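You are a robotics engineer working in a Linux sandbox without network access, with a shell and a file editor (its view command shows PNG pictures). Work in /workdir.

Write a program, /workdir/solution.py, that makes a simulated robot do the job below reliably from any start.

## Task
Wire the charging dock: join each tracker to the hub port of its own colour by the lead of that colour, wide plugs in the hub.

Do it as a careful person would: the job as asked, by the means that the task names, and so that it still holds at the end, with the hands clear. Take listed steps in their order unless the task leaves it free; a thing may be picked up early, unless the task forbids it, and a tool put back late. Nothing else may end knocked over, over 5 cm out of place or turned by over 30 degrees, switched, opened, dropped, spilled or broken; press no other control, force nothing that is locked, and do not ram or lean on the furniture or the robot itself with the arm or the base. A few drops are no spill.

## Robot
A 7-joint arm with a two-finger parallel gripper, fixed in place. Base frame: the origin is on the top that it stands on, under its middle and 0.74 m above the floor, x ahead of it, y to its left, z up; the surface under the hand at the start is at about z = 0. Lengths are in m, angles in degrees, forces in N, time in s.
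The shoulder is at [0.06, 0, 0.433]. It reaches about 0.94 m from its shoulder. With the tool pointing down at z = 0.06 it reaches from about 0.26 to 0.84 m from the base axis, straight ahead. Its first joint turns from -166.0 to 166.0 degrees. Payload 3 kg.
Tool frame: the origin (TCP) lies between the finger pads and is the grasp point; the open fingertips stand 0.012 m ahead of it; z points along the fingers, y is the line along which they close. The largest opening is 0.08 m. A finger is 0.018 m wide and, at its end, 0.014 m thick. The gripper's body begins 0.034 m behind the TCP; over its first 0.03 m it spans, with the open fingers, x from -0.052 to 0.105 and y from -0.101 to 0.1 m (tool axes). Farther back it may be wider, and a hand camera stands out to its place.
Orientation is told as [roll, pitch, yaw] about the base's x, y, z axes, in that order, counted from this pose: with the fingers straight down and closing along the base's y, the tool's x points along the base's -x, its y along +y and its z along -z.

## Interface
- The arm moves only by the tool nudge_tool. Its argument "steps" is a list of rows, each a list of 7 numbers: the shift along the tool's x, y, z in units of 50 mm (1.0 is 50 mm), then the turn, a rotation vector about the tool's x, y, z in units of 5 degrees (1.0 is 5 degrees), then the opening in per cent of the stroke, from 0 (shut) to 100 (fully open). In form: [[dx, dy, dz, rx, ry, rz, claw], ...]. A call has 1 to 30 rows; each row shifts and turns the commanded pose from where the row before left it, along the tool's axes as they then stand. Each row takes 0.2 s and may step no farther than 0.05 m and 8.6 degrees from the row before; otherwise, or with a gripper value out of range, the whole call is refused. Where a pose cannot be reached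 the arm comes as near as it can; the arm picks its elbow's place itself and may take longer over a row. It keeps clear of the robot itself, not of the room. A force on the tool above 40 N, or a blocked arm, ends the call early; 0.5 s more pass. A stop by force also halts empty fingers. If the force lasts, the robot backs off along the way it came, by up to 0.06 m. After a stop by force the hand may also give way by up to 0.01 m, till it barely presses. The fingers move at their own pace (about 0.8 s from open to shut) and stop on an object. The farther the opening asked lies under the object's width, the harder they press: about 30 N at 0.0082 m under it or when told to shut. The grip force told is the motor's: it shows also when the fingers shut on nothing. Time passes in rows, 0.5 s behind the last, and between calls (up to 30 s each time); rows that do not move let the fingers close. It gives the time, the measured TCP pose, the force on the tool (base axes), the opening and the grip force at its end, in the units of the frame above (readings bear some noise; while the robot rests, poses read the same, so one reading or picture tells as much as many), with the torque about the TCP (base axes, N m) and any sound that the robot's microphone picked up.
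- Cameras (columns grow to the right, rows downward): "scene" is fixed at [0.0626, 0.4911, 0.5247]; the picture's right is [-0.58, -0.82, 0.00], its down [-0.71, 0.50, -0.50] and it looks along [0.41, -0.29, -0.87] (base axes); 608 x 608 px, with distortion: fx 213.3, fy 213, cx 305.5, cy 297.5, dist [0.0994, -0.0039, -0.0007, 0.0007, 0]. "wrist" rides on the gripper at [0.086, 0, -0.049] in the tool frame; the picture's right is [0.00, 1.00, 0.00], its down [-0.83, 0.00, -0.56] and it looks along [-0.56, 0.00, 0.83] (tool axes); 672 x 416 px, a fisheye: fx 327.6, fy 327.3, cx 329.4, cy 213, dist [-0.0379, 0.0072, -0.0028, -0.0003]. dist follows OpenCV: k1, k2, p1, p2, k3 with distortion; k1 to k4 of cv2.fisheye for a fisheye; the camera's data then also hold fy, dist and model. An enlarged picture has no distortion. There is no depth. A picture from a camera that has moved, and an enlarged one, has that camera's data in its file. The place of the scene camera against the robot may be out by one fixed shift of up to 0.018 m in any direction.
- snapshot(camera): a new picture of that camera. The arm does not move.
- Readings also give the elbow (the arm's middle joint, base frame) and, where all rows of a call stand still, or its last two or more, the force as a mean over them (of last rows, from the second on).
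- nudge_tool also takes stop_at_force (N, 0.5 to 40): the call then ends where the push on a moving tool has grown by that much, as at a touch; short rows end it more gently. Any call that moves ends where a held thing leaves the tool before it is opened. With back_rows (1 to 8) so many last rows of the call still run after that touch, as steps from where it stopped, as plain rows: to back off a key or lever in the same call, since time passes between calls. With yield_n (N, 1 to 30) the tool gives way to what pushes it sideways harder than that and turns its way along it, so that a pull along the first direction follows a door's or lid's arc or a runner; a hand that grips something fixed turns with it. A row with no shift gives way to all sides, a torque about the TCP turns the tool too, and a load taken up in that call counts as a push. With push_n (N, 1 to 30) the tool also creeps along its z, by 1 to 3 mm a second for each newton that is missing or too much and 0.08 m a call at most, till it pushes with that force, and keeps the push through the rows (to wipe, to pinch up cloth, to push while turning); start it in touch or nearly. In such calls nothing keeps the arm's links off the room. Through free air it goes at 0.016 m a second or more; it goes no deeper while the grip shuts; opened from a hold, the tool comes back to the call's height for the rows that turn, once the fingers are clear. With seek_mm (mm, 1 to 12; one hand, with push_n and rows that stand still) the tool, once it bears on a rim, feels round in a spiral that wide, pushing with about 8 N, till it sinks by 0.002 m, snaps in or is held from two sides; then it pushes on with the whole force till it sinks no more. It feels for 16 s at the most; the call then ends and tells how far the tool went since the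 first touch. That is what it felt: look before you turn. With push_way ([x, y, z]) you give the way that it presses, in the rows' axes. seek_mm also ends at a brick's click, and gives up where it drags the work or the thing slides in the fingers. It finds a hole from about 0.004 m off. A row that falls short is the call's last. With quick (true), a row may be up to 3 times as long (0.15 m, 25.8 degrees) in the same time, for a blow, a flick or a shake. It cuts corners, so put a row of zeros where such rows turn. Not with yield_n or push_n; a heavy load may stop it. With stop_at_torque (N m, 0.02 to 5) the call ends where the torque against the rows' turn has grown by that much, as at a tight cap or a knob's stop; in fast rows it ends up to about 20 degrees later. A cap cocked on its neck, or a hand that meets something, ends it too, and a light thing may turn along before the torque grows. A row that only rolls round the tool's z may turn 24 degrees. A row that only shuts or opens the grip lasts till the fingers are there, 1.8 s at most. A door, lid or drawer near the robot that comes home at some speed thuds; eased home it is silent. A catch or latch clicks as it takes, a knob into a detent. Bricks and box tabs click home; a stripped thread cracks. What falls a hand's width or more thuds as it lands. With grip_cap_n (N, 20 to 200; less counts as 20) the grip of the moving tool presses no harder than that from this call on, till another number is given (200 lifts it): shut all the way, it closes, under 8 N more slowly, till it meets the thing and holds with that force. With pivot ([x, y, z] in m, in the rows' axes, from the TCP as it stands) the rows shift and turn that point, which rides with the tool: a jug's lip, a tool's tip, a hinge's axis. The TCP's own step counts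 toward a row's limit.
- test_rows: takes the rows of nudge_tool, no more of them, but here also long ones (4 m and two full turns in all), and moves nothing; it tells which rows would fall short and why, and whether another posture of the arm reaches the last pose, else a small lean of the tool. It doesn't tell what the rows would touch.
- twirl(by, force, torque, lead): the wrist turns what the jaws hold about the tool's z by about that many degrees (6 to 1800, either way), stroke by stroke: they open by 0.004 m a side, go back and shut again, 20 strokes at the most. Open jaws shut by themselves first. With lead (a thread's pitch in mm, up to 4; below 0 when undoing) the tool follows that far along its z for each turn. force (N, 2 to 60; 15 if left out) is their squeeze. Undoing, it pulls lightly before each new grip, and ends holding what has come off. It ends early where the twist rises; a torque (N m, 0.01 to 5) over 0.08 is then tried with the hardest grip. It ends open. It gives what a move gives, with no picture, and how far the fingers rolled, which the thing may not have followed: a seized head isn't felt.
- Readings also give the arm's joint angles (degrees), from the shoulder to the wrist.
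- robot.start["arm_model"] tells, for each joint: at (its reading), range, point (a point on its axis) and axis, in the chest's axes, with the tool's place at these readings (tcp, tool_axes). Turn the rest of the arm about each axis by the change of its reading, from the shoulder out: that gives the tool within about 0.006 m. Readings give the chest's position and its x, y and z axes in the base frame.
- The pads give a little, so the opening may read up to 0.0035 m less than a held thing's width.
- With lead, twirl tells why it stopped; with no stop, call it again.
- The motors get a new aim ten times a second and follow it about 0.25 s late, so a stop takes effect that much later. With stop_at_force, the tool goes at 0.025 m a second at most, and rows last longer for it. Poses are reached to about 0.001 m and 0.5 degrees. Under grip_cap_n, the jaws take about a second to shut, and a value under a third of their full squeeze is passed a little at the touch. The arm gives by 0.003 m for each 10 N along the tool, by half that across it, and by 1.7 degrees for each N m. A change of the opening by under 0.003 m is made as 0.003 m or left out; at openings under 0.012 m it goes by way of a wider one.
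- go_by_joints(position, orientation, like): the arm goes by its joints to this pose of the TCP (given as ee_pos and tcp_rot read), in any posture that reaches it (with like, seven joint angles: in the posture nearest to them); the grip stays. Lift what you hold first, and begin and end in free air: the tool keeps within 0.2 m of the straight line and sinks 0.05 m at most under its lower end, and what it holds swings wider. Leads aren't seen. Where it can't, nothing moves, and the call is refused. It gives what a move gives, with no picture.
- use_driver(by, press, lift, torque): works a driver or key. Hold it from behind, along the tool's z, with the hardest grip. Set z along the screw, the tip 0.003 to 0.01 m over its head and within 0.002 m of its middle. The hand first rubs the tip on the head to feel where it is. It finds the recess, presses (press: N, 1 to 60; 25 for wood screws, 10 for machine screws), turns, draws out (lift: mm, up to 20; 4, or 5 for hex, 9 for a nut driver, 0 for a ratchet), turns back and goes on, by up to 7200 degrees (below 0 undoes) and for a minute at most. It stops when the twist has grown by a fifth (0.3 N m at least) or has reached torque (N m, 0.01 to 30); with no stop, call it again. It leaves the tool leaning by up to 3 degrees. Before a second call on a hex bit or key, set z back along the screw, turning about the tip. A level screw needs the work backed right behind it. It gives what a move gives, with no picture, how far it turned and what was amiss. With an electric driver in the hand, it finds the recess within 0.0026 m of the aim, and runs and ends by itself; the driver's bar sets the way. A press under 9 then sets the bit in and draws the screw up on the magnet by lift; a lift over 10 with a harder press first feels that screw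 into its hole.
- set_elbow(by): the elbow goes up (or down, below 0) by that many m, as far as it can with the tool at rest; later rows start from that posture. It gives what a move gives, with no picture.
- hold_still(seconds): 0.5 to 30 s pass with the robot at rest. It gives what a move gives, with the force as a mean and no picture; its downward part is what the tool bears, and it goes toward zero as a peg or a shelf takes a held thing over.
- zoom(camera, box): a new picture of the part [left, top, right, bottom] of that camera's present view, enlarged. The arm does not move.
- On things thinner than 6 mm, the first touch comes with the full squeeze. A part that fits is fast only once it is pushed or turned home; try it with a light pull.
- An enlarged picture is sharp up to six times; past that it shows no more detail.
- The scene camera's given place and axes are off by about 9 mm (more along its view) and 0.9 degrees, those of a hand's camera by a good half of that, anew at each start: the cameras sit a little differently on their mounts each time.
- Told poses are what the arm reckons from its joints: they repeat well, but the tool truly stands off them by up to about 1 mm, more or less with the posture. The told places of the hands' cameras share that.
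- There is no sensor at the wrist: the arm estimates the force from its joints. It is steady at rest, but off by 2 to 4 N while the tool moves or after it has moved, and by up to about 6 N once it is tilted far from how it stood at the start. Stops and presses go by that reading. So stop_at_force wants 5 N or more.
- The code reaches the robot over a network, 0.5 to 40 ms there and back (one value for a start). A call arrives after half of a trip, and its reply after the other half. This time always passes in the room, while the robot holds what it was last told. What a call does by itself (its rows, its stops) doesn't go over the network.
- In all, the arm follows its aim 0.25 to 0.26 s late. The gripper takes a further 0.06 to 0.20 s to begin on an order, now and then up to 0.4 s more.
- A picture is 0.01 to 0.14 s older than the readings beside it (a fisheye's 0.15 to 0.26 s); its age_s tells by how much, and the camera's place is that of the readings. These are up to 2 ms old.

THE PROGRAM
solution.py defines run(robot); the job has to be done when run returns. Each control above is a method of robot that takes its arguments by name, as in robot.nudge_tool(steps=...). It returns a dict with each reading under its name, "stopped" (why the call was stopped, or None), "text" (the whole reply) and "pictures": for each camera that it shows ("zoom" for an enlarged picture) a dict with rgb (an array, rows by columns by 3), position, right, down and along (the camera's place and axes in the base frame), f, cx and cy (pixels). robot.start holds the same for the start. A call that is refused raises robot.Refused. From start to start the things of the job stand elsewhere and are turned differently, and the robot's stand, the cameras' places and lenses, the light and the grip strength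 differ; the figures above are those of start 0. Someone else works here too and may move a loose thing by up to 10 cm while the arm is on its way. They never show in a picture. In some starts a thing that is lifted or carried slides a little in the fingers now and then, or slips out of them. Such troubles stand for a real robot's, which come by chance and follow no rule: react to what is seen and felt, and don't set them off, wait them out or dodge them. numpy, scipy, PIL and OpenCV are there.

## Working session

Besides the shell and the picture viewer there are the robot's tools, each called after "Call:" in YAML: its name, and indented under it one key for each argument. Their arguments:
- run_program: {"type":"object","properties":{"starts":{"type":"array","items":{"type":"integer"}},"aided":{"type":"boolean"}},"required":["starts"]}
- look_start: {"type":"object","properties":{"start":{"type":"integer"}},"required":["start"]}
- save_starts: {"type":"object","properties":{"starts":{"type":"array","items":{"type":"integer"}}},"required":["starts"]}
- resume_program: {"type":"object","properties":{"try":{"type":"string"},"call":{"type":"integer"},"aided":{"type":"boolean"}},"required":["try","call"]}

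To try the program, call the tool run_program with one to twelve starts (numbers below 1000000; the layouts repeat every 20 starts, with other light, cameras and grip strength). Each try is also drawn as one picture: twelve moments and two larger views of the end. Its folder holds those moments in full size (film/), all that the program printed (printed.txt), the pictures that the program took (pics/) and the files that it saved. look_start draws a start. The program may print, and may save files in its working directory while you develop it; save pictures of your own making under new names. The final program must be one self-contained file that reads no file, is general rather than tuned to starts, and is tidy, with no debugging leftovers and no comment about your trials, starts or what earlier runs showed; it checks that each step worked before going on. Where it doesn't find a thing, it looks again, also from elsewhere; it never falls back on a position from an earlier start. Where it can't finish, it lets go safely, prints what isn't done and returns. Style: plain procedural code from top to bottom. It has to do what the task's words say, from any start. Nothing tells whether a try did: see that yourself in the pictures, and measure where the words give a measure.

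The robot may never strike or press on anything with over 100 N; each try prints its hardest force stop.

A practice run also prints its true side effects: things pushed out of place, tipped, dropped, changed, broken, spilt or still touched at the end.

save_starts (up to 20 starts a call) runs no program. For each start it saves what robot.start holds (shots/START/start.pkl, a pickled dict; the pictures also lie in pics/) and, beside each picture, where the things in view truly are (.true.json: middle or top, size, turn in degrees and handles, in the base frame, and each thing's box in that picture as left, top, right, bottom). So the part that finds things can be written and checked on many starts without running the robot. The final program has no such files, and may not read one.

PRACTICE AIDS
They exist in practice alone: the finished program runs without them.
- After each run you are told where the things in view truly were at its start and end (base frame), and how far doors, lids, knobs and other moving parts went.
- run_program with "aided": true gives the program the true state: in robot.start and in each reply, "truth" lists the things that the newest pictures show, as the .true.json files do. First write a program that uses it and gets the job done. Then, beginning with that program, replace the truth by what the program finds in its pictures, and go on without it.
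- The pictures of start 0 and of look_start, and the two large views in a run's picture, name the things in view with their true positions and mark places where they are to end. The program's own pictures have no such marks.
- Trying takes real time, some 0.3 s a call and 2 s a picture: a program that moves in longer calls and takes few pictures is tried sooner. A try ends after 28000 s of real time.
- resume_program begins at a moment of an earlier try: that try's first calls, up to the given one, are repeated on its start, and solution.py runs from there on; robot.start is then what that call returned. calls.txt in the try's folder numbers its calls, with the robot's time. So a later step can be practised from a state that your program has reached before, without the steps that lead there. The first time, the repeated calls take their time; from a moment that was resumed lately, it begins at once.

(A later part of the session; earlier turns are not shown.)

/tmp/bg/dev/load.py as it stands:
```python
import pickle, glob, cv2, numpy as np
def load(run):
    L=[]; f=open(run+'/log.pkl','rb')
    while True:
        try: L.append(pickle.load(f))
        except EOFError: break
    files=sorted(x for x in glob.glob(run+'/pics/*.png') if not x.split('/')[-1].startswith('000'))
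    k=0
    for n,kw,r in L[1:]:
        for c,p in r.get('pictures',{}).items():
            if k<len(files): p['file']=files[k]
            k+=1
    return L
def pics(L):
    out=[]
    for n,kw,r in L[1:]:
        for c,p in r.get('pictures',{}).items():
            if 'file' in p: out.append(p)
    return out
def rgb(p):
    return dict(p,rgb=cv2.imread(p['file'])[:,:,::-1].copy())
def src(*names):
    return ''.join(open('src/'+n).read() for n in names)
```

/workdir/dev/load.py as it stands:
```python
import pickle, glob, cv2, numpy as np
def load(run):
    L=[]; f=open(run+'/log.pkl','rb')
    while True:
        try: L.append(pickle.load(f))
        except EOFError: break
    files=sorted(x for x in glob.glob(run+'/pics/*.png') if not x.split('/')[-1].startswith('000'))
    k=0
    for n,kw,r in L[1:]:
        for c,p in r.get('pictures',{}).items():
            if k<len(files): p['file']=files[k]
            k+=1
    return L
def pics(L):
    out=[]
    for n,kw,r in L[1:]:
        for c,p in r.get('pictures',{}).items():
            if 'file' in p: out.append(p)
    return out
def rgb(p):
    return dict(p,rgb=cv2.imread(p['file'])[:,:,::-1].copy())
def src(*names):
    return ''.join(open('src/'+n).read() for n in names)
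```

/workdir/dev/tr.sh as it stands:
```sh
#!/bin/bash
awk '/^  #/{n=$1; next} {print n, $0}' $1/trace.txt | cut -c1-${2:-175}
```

```bash
cd /workdir; dev/tr.sh runs/043_start306 170 | grep -v "in hand\|^#[0-9]* press True" | sed -n 5,200p; grep -n "stopped\|force" runs/043_start306/trace.txt | grep -v "as much as was asked" | cut -c1-230
```

```text
#14 {('green', 'wide'): -0.058, ('red', 'wide'): -0.029, ('yellow', 'wide'): 0.0, ('white', 'wide'): 0.029, ('blue', 'wide'): 0.058, ('yellow', 'narrow'): 0.19, ('green',
#20 survey [('rw', 0.89, 241, 60, 35), ('rn', 0.82, 192, 25, 35), ('yw', 0.73, 94, 67, 29), ('yn', 0.67, 45, 27, 26), ('gw', 0.7, -12, 25, -10), ('gn', 0.7, -62, 44, -12)
#22 ===== green narrow 0.97 [-61.6  44.5] -13 False -0.39
#23 grip body at 0 tilt 25 turn 0 roll 0 open 18 run-in 0 out [0. 0.] price 0.05 refused 0
#30 press False True 0.0114 [-1.6, 14.2, -0.3]
#31 short 2.3
#39 seat green narrow 0.77 [  0.1  -2.4   0.  -12.1]
#41 ===== green wide 0.95 [-19.7  21.4] 36 False 0.37
#42 grip body at 0 tilt 14 turn -10 roll -11 open 26 run-in 0 out [0. 2.] price 0.45 refused 0
#50 press False True 0.0147 [0.5, 21.0, -2.5]
#51 short 5.3
#59 seat green wide 0.92 [-0.5 -1.6  0.   1.4]
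#61 ===== yellow narrow 0.85 [30.3 32.5] 67 False -0.25
#62 grip body at 0 tilt 7 turn 0 roll -11 open 18 run-in 0 out [0. 0.] price 0.43 refused 0
#66 put down [-50. 100.] 0
#74 ===== yellow wide 0.92 [  3.3 105.2] 63 False 0.43
#75 grip body at 0 tilt 14 turn 0 roll 0 open 22 run-in 0 out [0. 0.] price 0.00 refused 0
#82 press False True 0.015 [0.8, 13.9, -2.0]
#83 short 1.8
#89 seat yellow wide 0.81 [-0.6  2.2  0.   8.2]
#91 seat yellow wide 0.8 [-0.4  1.4  0.  10. ]
#91 ===== yellow wide proud
#101 seat yellow wide 0.64 [ 0.2 -1.5  0.  10.1]
#103 ===== yellow narrow 0.66 [-31.2  25.2] 12 False 0.06
#104 grip cord at -16 tilt 7 turn 9 roll 0 open 12 run-in 0 out [-14.  58.] price 5.95 refused 0
#106 arch 0.91 [0. 0. 5.]
#111 put down [-65. 120.] -17
#118 ===== yellow narrow 0.61 [-55.7 117.1] -2 False -0.09
#119 grip body at -3 tilt 25 turn 0 roll 0 open 18 run-in 23 out [0. 0.] price 3.59 refused 0
#121 take failed 2.6
#124 ===== yellow narrow 0.68 [-54.2 110.9] -9 False -0.21
#125 grip collar at -23 tilt 7 turn 0 roll 0 open 18 run-in 35 out [ 8. 48.] price 3.26 refused 0
#129 take failed 0.2 0.0117
#135 seat green narrow 0.69 [ -0.2  -1.1   0.  -33. ]
#137 seat green wide 0.87 [-0.8 -0.8  0.  40.5]
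#137 seat yellow wide 0.18 [-0.3 -4.9  0.   2.2]
#139 seat yellow wide 0.17 [ -0.9  -8.4   0.  -53.8]
#145 survey [('rw', 0.7, 241, 59, 35), ('rn', 0.7, 192, 25, 35), ('yw', 0.44, -99, 194, 93), ('yn', 0.56, -83, 192, 89), ('bw', 0.8, -112, 54, -12), ('bn', 0.8, -171, 65,
#147 ===== blue wide 0.97 [-112.7   54.4] -11 False 0.46
#148 grip body at 0 tilt 14 turn 0 roll 0 open 22 run-in 0 out [0. 0.] price 0.00 refused 0
#156 press False True 0.015 [1.7, 14.7, -4.6]
#161 seat blue wide 0.91 [-0.3  0.9  0.  14.6]
#165 ===== blue narrow 0.94 [-182.4   25. ] -50 False -0.49
#166 grip body at 1 tilt 35 turn 30 roll 4 open 32 run-in 0 out [0. 0.] price 1.52 refused 0
#173 press False True 0.0112 [-0.9, 15.9, -3.3]
#174 short 2.7
#182 seat blue narrow 0.61 [ 0.7 -1.2  0.  -1.8]
#184 ===== red narrow 0.91 [191.6  25.8] 36 False -0.4
#185 grip body at 0 tilt 14 turn 0 roll -11 open 18 run-in 0 out [0. 0.] price 0.33 refused 0
#192 press False True 0.011 [-1.1, 17.6, -2.0]
#193 short 3.7
#197 seek snap -0.9 [0.0005, -0.0056, 0.0005]
#201 seat red narrow 0.65 [ 0.  -1.5  0.   8.8]
#203 ===== red wide 0.94 [241.3  60. ] 35 False 0.45
#204 grip collar at -23 tilt 7 turn 0 roll 0 open 12 run-in -2 out [0. 0.] price 0.50 refused 0
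#219 seat red wide 0.75 [  0.2  -0.7   0.  -10.8]
#221 ===== white wide 0.81 [-266.2   80.6] 31 False 0.38
#222 grip collar at -23 tilt 7 turn 0 roll 0 open 12 run-in -2 out [-5.  8.] price 0.61 refused 0
#237 seat white wide 0.96 [ 0.4 -0.6  0.  -0.8]
#241 ===== white narrow 0.86 [-222.2   95.1] -56 False -0.46
#247 survey [('yw', 0.58, -86, 185, 92), ('yn', 0.43, -101, 185, 90), ('wn', 0.7, -222, 95, -55)]
#249 ===== white narrow 0.83 [-222.1   95.5] -56 False -0.45
#251 ===== white narrow 0.86 [-221.9   94.5] -56 False -0.33
#253 ===== white narrow 0.0 [-166.6  132.2] -70 False 0.0
#254 grip cord at -160 tilt 7 turn 138 roll 0 open 12 run-in 0 out [ 18. -24.] price 8.39 refused 0
#256 arch 0.78 [-1. -1. 11.]
#266 ===== white narrow 0.8 [-206.2  119.1] -71 False -0.38
#267 grip body at -3 tilt 25 turn 0 roll 0 open 18 run-in 34 out [0. 0.] price 2.85 refused 0
#275 press False True 0.0114 [-0.8, 16.9, -5.2]
#276 short 2.4
#284 seat white narrow 0.95 [ 0.2 -1.5  0.  -8.2]
#286 seat green narrow 0.75 [ -0.6  -2.1   0.  -32.3]
#286 seat white narrow 0.8 [-0.2 -2.1  0.   3.9]
#288 seat blue narrow 0.58 [-0.1 -1.4  0.   4.8]
#288 seat blue wide 0.93 [-1.8  1.4  0.  63.6]
#288 seat green wide 0.92 [ -0.1  -0.9   0.  -18. ]
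#288 seat red wide 0.79 [  0.2  -0.6   0.  -11.3]
#288 seat white wide 0.75 [ -0.4  -0.3   0.  -10.7]
#290 seat red narrow 0.61 [ 0.  -1.8  0.   8.7]
#292 seat blue wide 0.89 [-1.1  0.7  0.  58.9]
#298 survey [('yw', 0.7, -87, 185, 88), ('yn', 0.45, -107, 188, -59)]
#300 ===== yellow narrow 0.76 [-86.8 184.2] 90 False -0.29
#301 grip body at 0 tilt 14 turn 0 roll 0 open 18 run-in 0 out [0. 0.] price 2.77 refused 0
#309 seek snap -0.1 [0.0005, -0.0053, 0.0004]
#313 seat yellow narrow 0.55 [ 0.2  0.6  0.  19.6]
#315 ===== yellow wide 0.55 [187.6  40.3] 12 True -0.05
#317 seat yellow narrow 0.54 [ 0.3 -0.1  0.   5.2]
#317 ===== yellow narrow unplug
#323 put down [-170.  170.] -34
#329 seat green narrow 0.73 [  0.2  -1.7   0.  -36.7]
#329 seat white narrow 0.83 [ 0.9 -2.   0.  -5.7]
#331 seat blue narrow 0.59 [ 0.3 -0.6  0.  -6.4]
#331 seat blue wide 0.93 [-1.1  0.9  0.  43.6]
#331 seat green wide 0.92 [  0.7  -0.2   0.  -46.3]
#331 seat red wide 0.76 [  0.4  -0.3   0.  -22.5]
#331 seat white wide 0.74 [ -0.2  -0.5   0.  -18.1]
#333 seat red narrow 0.61 [ 0.4 -1.   0.  21.9]
#339 survey [('yw', 0.74, -129, 139, -120), ('yn', 0.61, -150, 167, -8)]
#341 ===== yellow wide 0.85 [-127.3  139.7] -121 False 0.25
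#342 grip collar at -23 tilt 7 turn 0 roll 0 open 22 run-in 36 out [32. -4.] price 4.27 refused 0
#346 take failed 3.1 0.0152
#350 ===== yellow wide 0.75 [-118.8  130.3] -110 False 0.23
#351 grip cord at -112 tilt 7 turn 91 roll 0 open 12 run-in 0 out [61. 35.] price 5.14 refused 0
#353 arch 0.56 [1. 1. 1.]
#363 ===== yellow narrow 0.51 [-53.5 127.7] -54 True -0.05
#364 grip rolling at 1 tilt 16 turn 0 roll -16 open 13 run-in 0 out [20. 14.] price 3.76 refused 0
#368 take failed 7.0
#371 seat green narrow 0.87 [   2.    -0.4    0.  -148.4]
#371 seat white narrow 0.78 [ 0.3 -1.6  0.   2.7]
#373 seat blue narrow 0.58 [  0.7   0.3   0.  -23.1]
#373 seat blue wide 0.93 [-1.4  0.7  0.  55.6]
#373 seat green wide 0.91 [  0.5  -0.4   0.  -48.8]
#373 seat red wide 0.8 [  0.4  -0.4   0.  -24.7]
#373 seat white wide 0.65 [-1.7 -0.7  0.  62.2]
#375 seat red narrow 0.54 [ 0.6 -2.5  0.  18.1]
#377 seat green narrow 0.8 [   2.4   -0.5    0.  -159. ]
#383 survey [('yw', 0.41, -60, 134, -59), ('yn', 0.63, -50, 209, 27)]
#385 seat green narrow 0.79 [   2.8   -0.4    0.  -168.2]
#385 ===== green narrow proud
#391 press False True 0.0044 [1.7, 31.5, -1.7]
#396 seat green narrow 0.76 [ -0.1  -1.7   0.  -17.4]
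#398 ===== yellow wide 0.0 [-75.8 260.2] -153 False 0.0
#399 grip cord at -96 tilt 20 turn 166 roll 0 open 12 run-in 0 out [120. -85.] price 7.14 refused 0
#401 arch 0.92 [ 2. -4. 13.]
#413 seat green narrow 0.74 [-0.2 -1.3  0.  -7.3]
#413 seat white narrow 0.77 [ 1.  -1.2  0.   2.7]
#415 seat blue narrow 0.6 [  0.5  -0.6   0.  -15. ]
#415 seat blue wide 0.92 [-1.7  0.5  0.  59.3]
#415 seat green wide 0.93 [  0.   -0.6   0.  -22.1]
#415 seat red wide 0.8 [  0.2  -0.6   0.  -24.1]
#415 seat white wide 0.65 [-1.5 -0.8  0.  77.8]
#417 seat red narrow 0.59 [ 0.6 -0.4  0.  20.4]
#423 survey [('yw', 0.44, -55, 134, 117), ('yn', 0.65, 72, 143, 39)]
#425 ===== yellow wide 0.0 [-89.4 107.6] -38 False 0.0
#426 grip cord at -64 tilt 7 turn -45 roll 0 open 12 run-in 0 out [50. 33.] price 5.96 refused 0
#428 arch 0.8 [ 1. -0.  5.]
#432 take failed 3.4 0.0029
#438 ===== yellow wide 0.68 [-58.  136.5] -77 False 0.21
#439 grip collar at -23 tilt 7 turn 0 roll 0 open 12 run-in -2 out [51. 11.] price 6.05 refused 0
#443 take failed 4.4 0.0022
#446 pat 2.8
#449 ===== yellow narrow 0.56 [ 69.9 150.9] 44 False -0.07
#450 grip body at 0 tilt 14 turn 0 roll 0 open 18 run-in 0 out [0. 0.] price 1.39 refused 0
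#458 seek snap -1.1 [0.0005, -0.0058, 0.0007]
#462 seat yellow narrow 0.55 [ 0.5  1.4  0.  26.1]
#464 seat yellow narrow 0.56 [-0.2  1.2  0.  24.4]
#466 ===== yellow wide 0.0 [-78.3 116.7] -70 False 0.0
#467 grip cord at -36 tilt 20 turn -9 roll 0 open 12 run-in 0 out [57. 18.] price 5.77 refused 0
#469 arch 0.95 [ 1. -0.  5.]
#473 take failed 0.2 0.002
#479 ===== yellow wide 0.95 [-13.1 130.6] -100 False 0.37
#481 seat yellow narrow 0.56 [-0.5  1.2  0.  31.6]
#481 ===== yellow narrow unplug
#487 put down [115. 120.] 17
#493 seat red narrow 0.59 [ 0.1 -0.3  0.  25.5]
#495 seat blue narrow 0.59 [   4.9    0.4    0.  -306.9]
#495 seat blue wide 0.18 [ 0.9 -5.1  0.  58.7]
#495 seat green wide 0.91 [-0.2 -0.6  0.  -2.9]
#495 seat red wide 0.78 [  0.5  -0.7   0.  -24.9]
#495 seat white wide 0.69 [-1.1 -0.7  0.  75. ]
#497 seat green narrow 0.73 [-0.2 -1.4  0.  -6.4]
#497 seat white narrow 0.77 [ 1.2 -1.4  0.  -1.4]
#499 seat blue narrow 0.71 [   5.1    0.2    0.  -334.9]
#501 seat blue wide 0.02 [ -0.1   1.3   0.  -19.1]
#503 seat blue narrow 0.28 [  1.5   1.3   0.  -54.8]
#509 survey [('yw', 0.7, -17, 142, -98), ('yn', 0.66, 104, 112, 27), ('bw', 0.7, 15, 150, 55), ('bn', 0.41, -120, 17, -24)]
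#511 ===== yellow wide 0.93 [-15.6 141.8] -98 False 0.43
#512 grip any at 0 tilt 7 turn 15 roll 0 open 28 run-in 0 out [0. 0.] price 4.27 refused 0
#516 put down [55. 60.] 0
#522 ===== yellow wide 0.84 [54.2 60.2] -1 False 0.45
#523 grip collar at -24 tilt 7 turn -8 roll 0 open 25 run-in 12 out [0. 0.] price 3.39 refused 0
#536 seat yellow wide 0.59 [ -0.2  -1.    0.  -19.1]
#538 ===== blue wide 0.98 [ 27.4 168.1] 68 False 0.41
#539 grip cord at -20 tilt 7 turn 9 roll 0 open 12 run-in 0 out [-56.  21.] price 3.67 refused 0
#541 arch 0.93 [ 1. -0. 15.]
#546 put down [ 85. 170.] 52
#553 ===== blue wide 0.95 [ 82.5 170.9] 60 False 0.5
#554 grip collar at -23 tilt 7 turn 0 roll 0 open 12 run-in -2 out [0. 0.] price 0.81 refused 0
#567 seat blue wide 0.76 [ 0.1 -1.   0.   4.6]
#569 seat blue narrow 0.68 [   4.5    1.     0.  -280.8]
#571 seat blue narrow 0.68 [   4.8    0.5    0.  -282. ]
#571 ===== blue narrow proud
#577 press False True 0.0051 [-3.8, 36.9, -1.0]
#582 seat blue narrow 0.61 [-0.1 -1.1  0.  -1.5]
#584 ===== yellow narrow 0.63 [ 84.7 106.5] 80 False 0.03
#585 grip body at -3 tilt 25 turn 0 roll -4 open 18 run-in 33 out [0. 0.] price 2.68 refused 0
#589 take failed 0.0 0.0134
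#592 pat 7.6
#595 ===== yellow narrow 0.67 [ 84.9 104.7] 80 False 0.12
#596 grip body at -3 tilt 7 turn -10 roll -4 open 22 run-in 34 out [0. 0.] price 3.39 refused 0
#605 seek snap -1.7 [-0.0005, -0.0057, 0.0007]
#609 seat yellow narrow 0.54 [ 0.   0.6  0.  31.6]
#611 seat red narrow 0.62 [-0.1 -1.4  0.  25.2]
#611 seat yellow narrow 0.61 [-0.1  0.4  0.  12. ]
#613 seat blue narrow 0.57 [-0.4 -0.7  0.   1. ]
#613 seat blue wide 0.8 [-0.4 -1.3  0.  -7.6]
175:  #132 186.4 [0.275, 0.3731, 0.104] [0.9, 27.5, 86.0] F [-0.1, -0.7, -1.1] w 0.026 0.1 [74, 32, -10, 129, -5, 46, -17] pop, thud stopped in row 5: the force on the tool passed its limit at 47 N (the readings are from after the
263:  #197 281.9 [0.4431, 0.2405, 0.0477] [0.9, 17.1, 90.3] F [-0.5, -0.9, -1.3] w 0.011 37.8 [48, 39, -12, 132, -14, 21, -39] snap stopped in row 3: it sank and bears again, or is held from two sides; the commanded pose is now th
415:  #309 450.8 [0.5148, 0.2392, 0.0443] [-0.4, 19.1, 89.8] F [-1.5, 2.0, -1.5] w 0.0114 36.8 [44, 44, -13, 120, -15, 28, -42] snap stopped in row 3: it sank and bears again, or is held from two sides; the commanded pose is now t
437:  #325 473.8 [0.1583, 0.3979, 0.0142] [0.0, 14.0, 55.5] F [-0.9, 0.6, -1.4] w 0.0114 36.8 [72, 42, 3, 136, 9, 16, 10]  stopped in row 9: the force on the tool passed its limit at 40 N (the readings are from after the stop); th
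625:  #458 685.3 [0.5144, 0.2403, 0.0414] [-0.5, 24.5, 89.7] F [-0.9, 1.0, -2.2] w 0.0114 37.3 [45, 46, -12, 117, -21, 34, -36] snap stopped in row 3: it sank and bears again, or is held from two sides; the commanded pose is now t
650:  #476 712.3 [0.3355, 0.3615, 0.0957] [-5.5, 25.8, 38.3] F [4.5, -14.2, -7.1] w 0.0238 0.1 [57, 35, -4, 123, 4, 48, 10]  stopped in row 5: the force on the tool passed its limit at 43 N (the readings are from after the stop); 
652:  #478 714.1 [0.3374, 0.3761, 0.106] [-4.7, 29.9, 63.5] F [-0.4, 0.1, -1.0] w 0.0222 0.1 [59, 36, -3, 119, -8, 55, -2] pop, thud stopped in row 5: the force on the tool passed its limit at 43 N (the readings are from after the
826:  #605 911.4 [0.5145, 0.241, 0.0388] [-0.4, 20.0, 90.0] F [-1.0, -0.1, -2.6] w 0.0117 37.6 [46, 46, -14, 119, -14, 28, -42] snap stopped in row 3: it sank and bears again, or is held from two sides; the commanded pose is now t
```

```bash
cd /workdir; dev/tr.sh runs/043_start324 170 | grep -v "in hand\|^#[0-9]* press True" | sed -n 5,200p
```

```text
#16 {('green', 'wide'): -0.058, ('red', 'wide'): -0.029, ('yellow', 'wide'): 0.0, ('white', 'wide'): 0.029, ('blue', 'wide'): 0.058, ('green', 'narrow'): -0.262, ('blue',
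#22 survey [('rw', 0.86, 205, 61, -17), ('rn', 0.81, 148, 79, -17), ('yw', 0.76, 93, 50, 12), ('yn', 0.7, 34, 43, 9), ('gw', 0.7, -27, 103, -25), ('gn', 0.7, -83, 113, -2
#24 ===== yellow narrow 0.78 [32.7 43.3] 9 False -0.26
#25 grip body at 0 tilt 14 turn 0 roll 0 open 18 run-in 0 out [0. 0.] price 0.00 refused 0
#37 seat yellow narrow 0.54 [ 0.3  0.6  0.  32.9]
#39 ===== yellow wide 0.93 [115.8  41.2] -28 False 0.37
#40 grip body at 0 tilt 14 turn 10 roll 0 open 26 run-in 0 out [0. 0.] price 0.12 refused 0
#52 seat yellow wide 0.69 [-0.4  0.1  0.   2. ]
#54 ===== white wide 0.97 [-243.3   26.2] -19 False 0.42
#55 grip any at 0 tilt 30 turn 0 roll 4 open 22 run-in 0 out [0. 0.] price 3.42 refused 0
#59 put down [-230.  145.] 0
#65 ===== green narrow 0.96 [-63.  118.1] -66 False -0.38
#66 grip body at 0 tilt 25 turn 0 roll 0 open 18 run-in 0 out [0. 0.] price 0.05 refused 0
#74 press False True 0.0114 [-3.0, 19.2, -5.8]
#79 seat green narrow 0.76 [ -0.6   0.9   0.  -37.1]
#83 ===== green wide 0.62 [62.2 96.8] 95 False 0.13
#85 ===== green wide 0.63 [62.1 96.7] 95 False 0.14
#87 ===== green wide 0.62 [62.  96.5] 95 False 0.26
#88 grip body at -3 tilt 14 turn -10 roll -8 open 26 run-in 34 out [-25.  -2.] price 14.12 refused 0
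#98 put down [-65. 120.] 52
#104 ===== green wide 0.91 [-77.4 134.4] 8 False 0.41
#105 grip collar at -24 tilt 7 turn -8 roll 0 open 15 run-in -2 out [0. 0.] price 0.92 refused 0
#110 higher 0.0
#111 take failed 3.7 0.0
#114 pat 2.1
#117 ===== green wide 0.97 [-95.5 126.4] -6 False 0.32
#118 grip body at 0 tilt 7 turn 0 roll 0 open 22 run-in 0 out [ 2. 16.] price 2.76 refused 0
#126 seek snap -0.0 [-0.0009, -0.0092, 0.0004]
#130 seat green wide 0.8 [-1.1 -1.8  0.   7.5]
#132 ===== blue wide 0.94 [-101.9   51.4] 8 False 0.5
#133 grip body at -3 tilt 14 turn 0 roll 0 open 22 run-in 24 out [0. 0.] price 1.05 refused 0
#142 press False True 0.015 [0.3, 18.0, -5.8]
#143 short 1.6
#151 seat blue wide 0.69 [ 0.1 -1.4  0.   7.2]
#155 ===== blue narrow 0.89 [-160.   19.] -37 False -0.29
#156 grip body at -5 tilt 14 turn 0 roll 11 open 18 run-in 0 out [0. 2.] price 0.63 refused 0
#169 seat blue narrow 0.49 [ 0.3  1.5  0.  28.5]
#171 seat blue narrow 0.43 [ 0.2  0.6  0.  25.5]
#177 survey [('rw', 0.87, 205, 60, -17), ('rn', 0.82, 148, 78, -17), ('bn', 0.48, -128, 18, -2), ('ww', 0.7, -231, 137, 22), ('wn', 0.7, -300, 67, 13)]
#179 ===== red narrow 0.91 [146.6  78.8] -17 False -0.41
#180 grip body at 0 tilt 14 turn 0 roll 0 open 18 run-in 0 out [ 4. 12.] price 0.00 refused 0
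#188 press False True 0.0114 [-0.2, 15.5, -3.2]
#193 seat red narrow 0.68 [ 0.3 -0.8  0.   7.6]
#195 ===== red wide 0.89 [201.7  57.9] 7 False 0.47
#196 grip collar at -23 tilt 7 turn 0 roll 0 open 12 run-in -2 out [0. 0.] price 0.50 refused 0
#210 seat red wide 0.64 [-0.3 -1.3  0.  -6.9]
#212 seat blue narrow 0.44 [ 0.2  0.4  0.  27.4]
#214 ===== blue narrow 0.62 [-114.3   16.9] 5 True -0.05
#215 grip any at -24 tilt 7 turn 0 roll 0 open 12 run-in 0 out [-4. 50.] price 3.43 refused 0
#218 take failed 0.5 0.0
#222 seat blue narrow 0.47 [ 0.3  1.4  0.  26.1]
#224 ===== white wide 0.8 [-231.4  137.3] 22 False 0.45
#225 grip collar at -23 tilt 7 turn 0 roll 0 open 12 run-in -2 out [0. 0.] price 0.50 refused 0
#239 seat white wide 0.95 [  0.5  -1.2   0.  -18. ]
#243 ===== white narrow 0.84 [-222.1   91.2] -64 False -0.23
#244 grip cord at -116 tilt 7 turn 9 roll 0 open 12 run-in 0 out [ 66. -23.] price 5.11 refused 0
#246 arch 0.96 [-1. -1.  5.]
#256 ===== white narrow 0.8 [-157.   153.1] -77 False -0.34
#257 grip collar at -23 tilt 7 turn 0 roll 0 open 12 run-in -2 out [47. 11.] price 1.76 refused 0
#267 press False False 0.0048 [0.8, 1.7, 0.2]
#267 short 7.1
#271 press False True 0.0011 [0.9, 26.4, -0.6]
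#272 short 4.1
#274 put down [-170.   80.] -52
#280 ===== white narrow 0.85 [-173.4   84.6] -45 False -0.27
#281 grip body at 0 tilt 14 turn 0 roll 0 open 18 run-in 0 out [0. 0.] price 0.12 refused 0
#293 seat white narrow 0.95 [  0.5  -0.3   0.  -38.7]
#295 seat green narrow 0.78 [   1.2    0.7    0.  -126.1]
#295 seat white narrow 0.84 [  1.2  -0.1   0.  -43.3]
#297 seat blue narrow 0.51 [  1.6  -0.2   0.  -16.5]
#297 seat blue wide 0.68 [  0.5  -0.7   0.  -17.2]
#297 seat green wide 0.81 [ 0.2 -0.5  0.  16.8]
#297 seat red wide 0.63 [ 0.7  0.5  0.  -6.7]
#297 seat white wide 0.68 [ 0.6 -0.7  0.  -9.2]
#297 seat yellow wide 0.59 [  0.6   1.4   0.  -36.5]
#299 seat red narrow 0.65 [ -1.6  -0.9   0.  130.7]
#299 seat yellow narrow 0.59 [ -2.4  -0.5   0.  119.8]
#301 seat green narrow 0.73 [   1.4    0.8    0.  -136.7]
#303 seat red narrow 0.57 [ -2.4  -0.9   0.  164.1]
#305 seat yellow wide 0.63 [ -0.3  -0.    0.  -18.6]
#307 seat green narrow 0.74 [   1.4    1.3    0.  -140.2]
#307 ===== green narrow proud
#313 press False False 0.0044 [0.9, 2.1, 0.5]
#317 seat green narrow 0.67 [ -1.1  -0.4   0.  -30.1]
#319 seat red narrow 0.57 [ -2.6  -0.8   0.  111.3]
#321 seat red narrow 0.64 [ -1.7  -0.9   0.  118.9]
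#321 seat yellow narrow 0.54 [ -2.3  -0.5   0.  169.1]
#323 seat blue narrow 0.51 [  1.2  -0.1   0.  -14.6]
#323 seat blue wide 0.68 [  0.1  -0.9   0.  -16.6]
#323 seat green wide 0.82 [-0.1 -0.6  0.  11.4]
#323 seat red wide 0.63 [ 0.4  0.1  0.  -9.5]
#323 seat white wide 0.73 [  0.3  -0.9   0.  -12.6]
#323 seat yellow wide 0.52 [  0.5   0.6   0.  -18.5]
#325 seat green narrow 0.7 [-0.9 -1.7  0.  -3.3]
#325 seat white narrow 0.85 [  1.5  -0.1   0.  -45.5]
#327 seat yellow narrow 0.53 [ -3.   -1.    0.  194.8]
#329 seat yellow narrow 0.56 [ -2.9  -0.6   0.  140.4]
#329 ===== yellow narrow proud
#335 press False True 0.0045 [5.7, 35.4, -0.4]
#340 seat yellow narrow 0.53 [ 0.2 -0.4  0.  43.6]
#342 seat red narrow 0.62 [ -1.8  -1.4   0.  103.9]
#342 seat yellow narrow 0.57 [-0.4 -0.7  0.  17.8]
#344 seat blue narrow 0.53 [  1.5   0.8   0.  -14.6]
#344 seat blue wide 0.7 [  0.   -0.3   0.  -11. ]
#344 seat green wide 0.82 [-0.  -0.1  0.   9.9]
#344 seat red wide 0.65 [ 0.4  0.3  0.  -1.6]
#344 seat white wide 0.73 [  0.1  -0.2   0.  -22.2]
#344 seat yellow wide 0.59 [  0.4   2.    0.  -18.2]
#346 seat green narrow 0.69 [-0.9 -1.7  0.  -2.2]
#346 seat white narrow 0.83 [  1.7  -0.1   0.  -38.5]
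#348 seat yellow wide 0.63 [ -0.1  -0.    0.  -24.1]
#350 All five leads are plugged in.
```

```bash
cd /workdir; ls runs/043_start306/pics | sed -n 1,5p; ls runs/043_start306/pics | wc -l; cat dev/mont.py; awk '/^  #/{n=substr($1,2)+0} (n>=124 && n<=134) || (n>=466 && n<=480)' runs/043_start306/trace.txt | cut -c1-200
```

```text
000_scene.json
000_scene.png
000_wrist.json
000_wrist.png
002_zoom.json
298
import sys; sys.path.insert(0,'dev')
from load import *
run=sys.argv[1]; L=load(run)
ims=[]
for a in sys.argv[2:]:
    n=int(a)
    while not any('file' in p for p in L[n][2].get('pictures',{}).values()) or L[n][0] not in('zoom','snapshot'): n+=1
    p=list(L[n][2]['pictures'].values())[0]
    im=cv2.imread(p['file']); s=600/im.shape[0]; im=cv2.resize(im,(600,600),interpolation=cv2.INTER_AREA)
    cv2.putText(im,'#%d'%n,(5,22),0,0.8,(0,0,255),2); ims.append(im)
c=min(3,len(ims))
while len(ims)%c: ims.append(0*ims[0])
cv2.imwrite('/tmp/m.png',np.vstack([np.hstack(ims[i:i+c]) for i in range(0,len(ims),c)]))
  #124 zoom {'camera': 'wrist', 'box': [165, 5, 495, 335]}
===== yellow narrow 0.68 [-54.2 110.9] -9 False -0.21
  #125 test_rows every row is in reach
grip collar at -23 tilt 7 turn 0 roll 0 open 18 run-in 35 out [ 8. 48.] price 3.26 refused 0
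  #126 176.3 [0.2687, 0.3219, 0.0571] [0.0, 7.0, 80.6] F [-0.7, -0.1, -1.2] w 0.018 0.0 [64, 32, -5, 148, 1, 6, -22]  
  #127 178.6 [0.2674, 0.323, 0.0134] [0.0, 7.0, 80.6] F [-0.2, -1.1, -1.0] w 0.018 0.0 [63, 41, -4, 144, 1, 2, -22]  
  #128 180.7 [0.2735, 0.3581, 0.014] [0.0, 7.0, 80.6] F [-0.3, -2.5, -0.7] w 0.018 0.0 [64, 42, -4, 138, 1, 6, -20]  
  #129 181.8 [0.2731, 0.3584, 0.0141] [0.0, 7.0, 80.6] F [-0.5, -1.4, -0.8] w 0.0117 36.1 [64, 42, -4, 138, 1, 6, -20]  
take failed 0.2 0.0117
  #130 182.9 [0.2731, 0.3583, 0.014] [0.0, 7.0, 80.6] F [-0.9, -1.2, -1.1] w 0.0169 0.1 [64, 42, -4, 138, 1, 6, -20]  
  #131 185.0 [0.2728, 0.3576, 0.0892] [0.1, 7.1, 80.3] F [0.8, -5.6, -4.1] w 0.0255 0.0 [67, 28, -6, 145, 2, 14, -21]  
  #132 186.4 [0.275, 0.3731, 0.104] [0.9, 27.5, 86.0] F [-0.1, -0.7, -1.1] w 0.026 0.1 [74, 32, -10, 129, -5, 46, -17] pop, thud stopped in row 5: the force on the tool passed its limit at 47 N (the r
  #133 zoom {'camera': 'wrist', 'box': [165, 5, 495, 335]}
  #134 188.7 [0.0915, 0.3167, 0.1408] [-0.3, 21.5, 90.3] F [-0.8, 0.3, -1.5] w 0.026 0.1 [85, 13, 0, 155, -4, 34, -2]  
  #466 zoom {'camera': 'wrist', 'box': [130, 0, 530, 400]}
===== yellow wide 0.0 [-78.3 116.7] -70 False 0.0
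  #467 test_rows every row is in reach
grip cord at -36 tilt 20 turn -9 roll 0 open 12 run-in 0 out [57. 18.] price 5.77 refused 0
  #468 695.9 [0.296, 0.4477, 0.1228] [0.0, 32.2, 89.9] F [0.7, -1.4, -1.4] w 0.0264 0.1 [65, 39, 1, 110, -14, 62, -13]  
  #469 zoom {'camera': 'wrist', 'box': [165, 5, 495, 335]}
arch 0.95 [ 1. -0.  5.]
  #470 699.4 [0.31, 0.3577, 0.0573] [0.3, 20.0, 10.8] F [-1.1, 1.5, -0.8] w 0.0125 0.1 [52, 36, 1, 132, 27, 29, 17]  
  #471 701.9 [0.3102, 0.3568, 0.0148] [0.3, 20.0, 10.8] F [-0.4, -0.5, 0.7] w 0.0125 0.5 [52, 43, 2, 128, 29, 26, 14]  
  #472 702.8 [0.3102, 0.3568, 0.0149] [0.2, 20.0, 10.8] F [-0.4, -0.4, 0.4] w 0.002 37.3 [52, 43, 2, 128, 29, 26, 14]  
  #473 707.2 [0.3509, 0.3681, 0.052] [-0.4, 20.6, 11.0] F [-3.8, -4.0, -0.7] w 0.002 36.9 [52, 40, -2, 124, 24, 35, 17]  stopped in row 19: the force on the tool changed by as much as was asked; the c
take failed 0.2 0.002
  #474 708.9 [0.3494, 0.3653, 0.0503] [-0.7, 20.9, 11.1] F [-4.1, -4.2, -0.8] w 0.0125 0.0 [52, 40, -2, 125, 24, 35, 17]  
  #475 710.8 [0.3486, 0.362, 0.0865] [-1.1, 20.9, 10.6] F [-4.3, -21.1, -7.7] w 0.0231 0.1 [52, 34, -3, 128, 23, 38, 18]  
  #476 712.3 [0.3355, 0.3615, 0.0957] [-5.5, 25.8, 38.3] F [4.5, -14.2, -7.1] w 0.0238 0.1 [57, 35, -4, 123, 4, 48, 10]  stopped in row 5: the force on the tool passed its limit at 43 N (the readings 
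  #477 zoom {'camera': 'wrist', 'box': [165, 5, 495, 335]}
  #478 714.1 [0.3374, 0.3761, 0.106] [-4.7, 29.9, 63.5] F [-0.4, 0.1, -1.0] w 0.0222 0.1 [59, 36, -3, 119, -8, 55, -2] pop, thud stopped in row 5: the force on the tool passed its limit at 43 N (the r
  #479 zoom {'camera': 'wrist', 'box': [165, 5, 495, 335]}
===== yellow wide 0.95 [-13.1 130.6] -100 False 0.37
  #480 716.3 [0.5143, 0.3399, 0.1302] [0.4, 22.1, 89.5] F [-0.9, -1.3, -2.4] w 0.0264 0.0 [45, 38, -4, 109, -18, 49, -35]  
```

```bash
cd /workdir; python3 dev/mont.py runs/043_start306 124 133 469 477 479 481; ls runs/043_start306/film
```

```text
00_0s.png
01_36s.png
02_75s.png
03_111s.png
04_154s.png
05_218s.png
06_302s.png
07_421s.png
08_585s.png
09_687s.png
10_807s.png
11_925s.png
```

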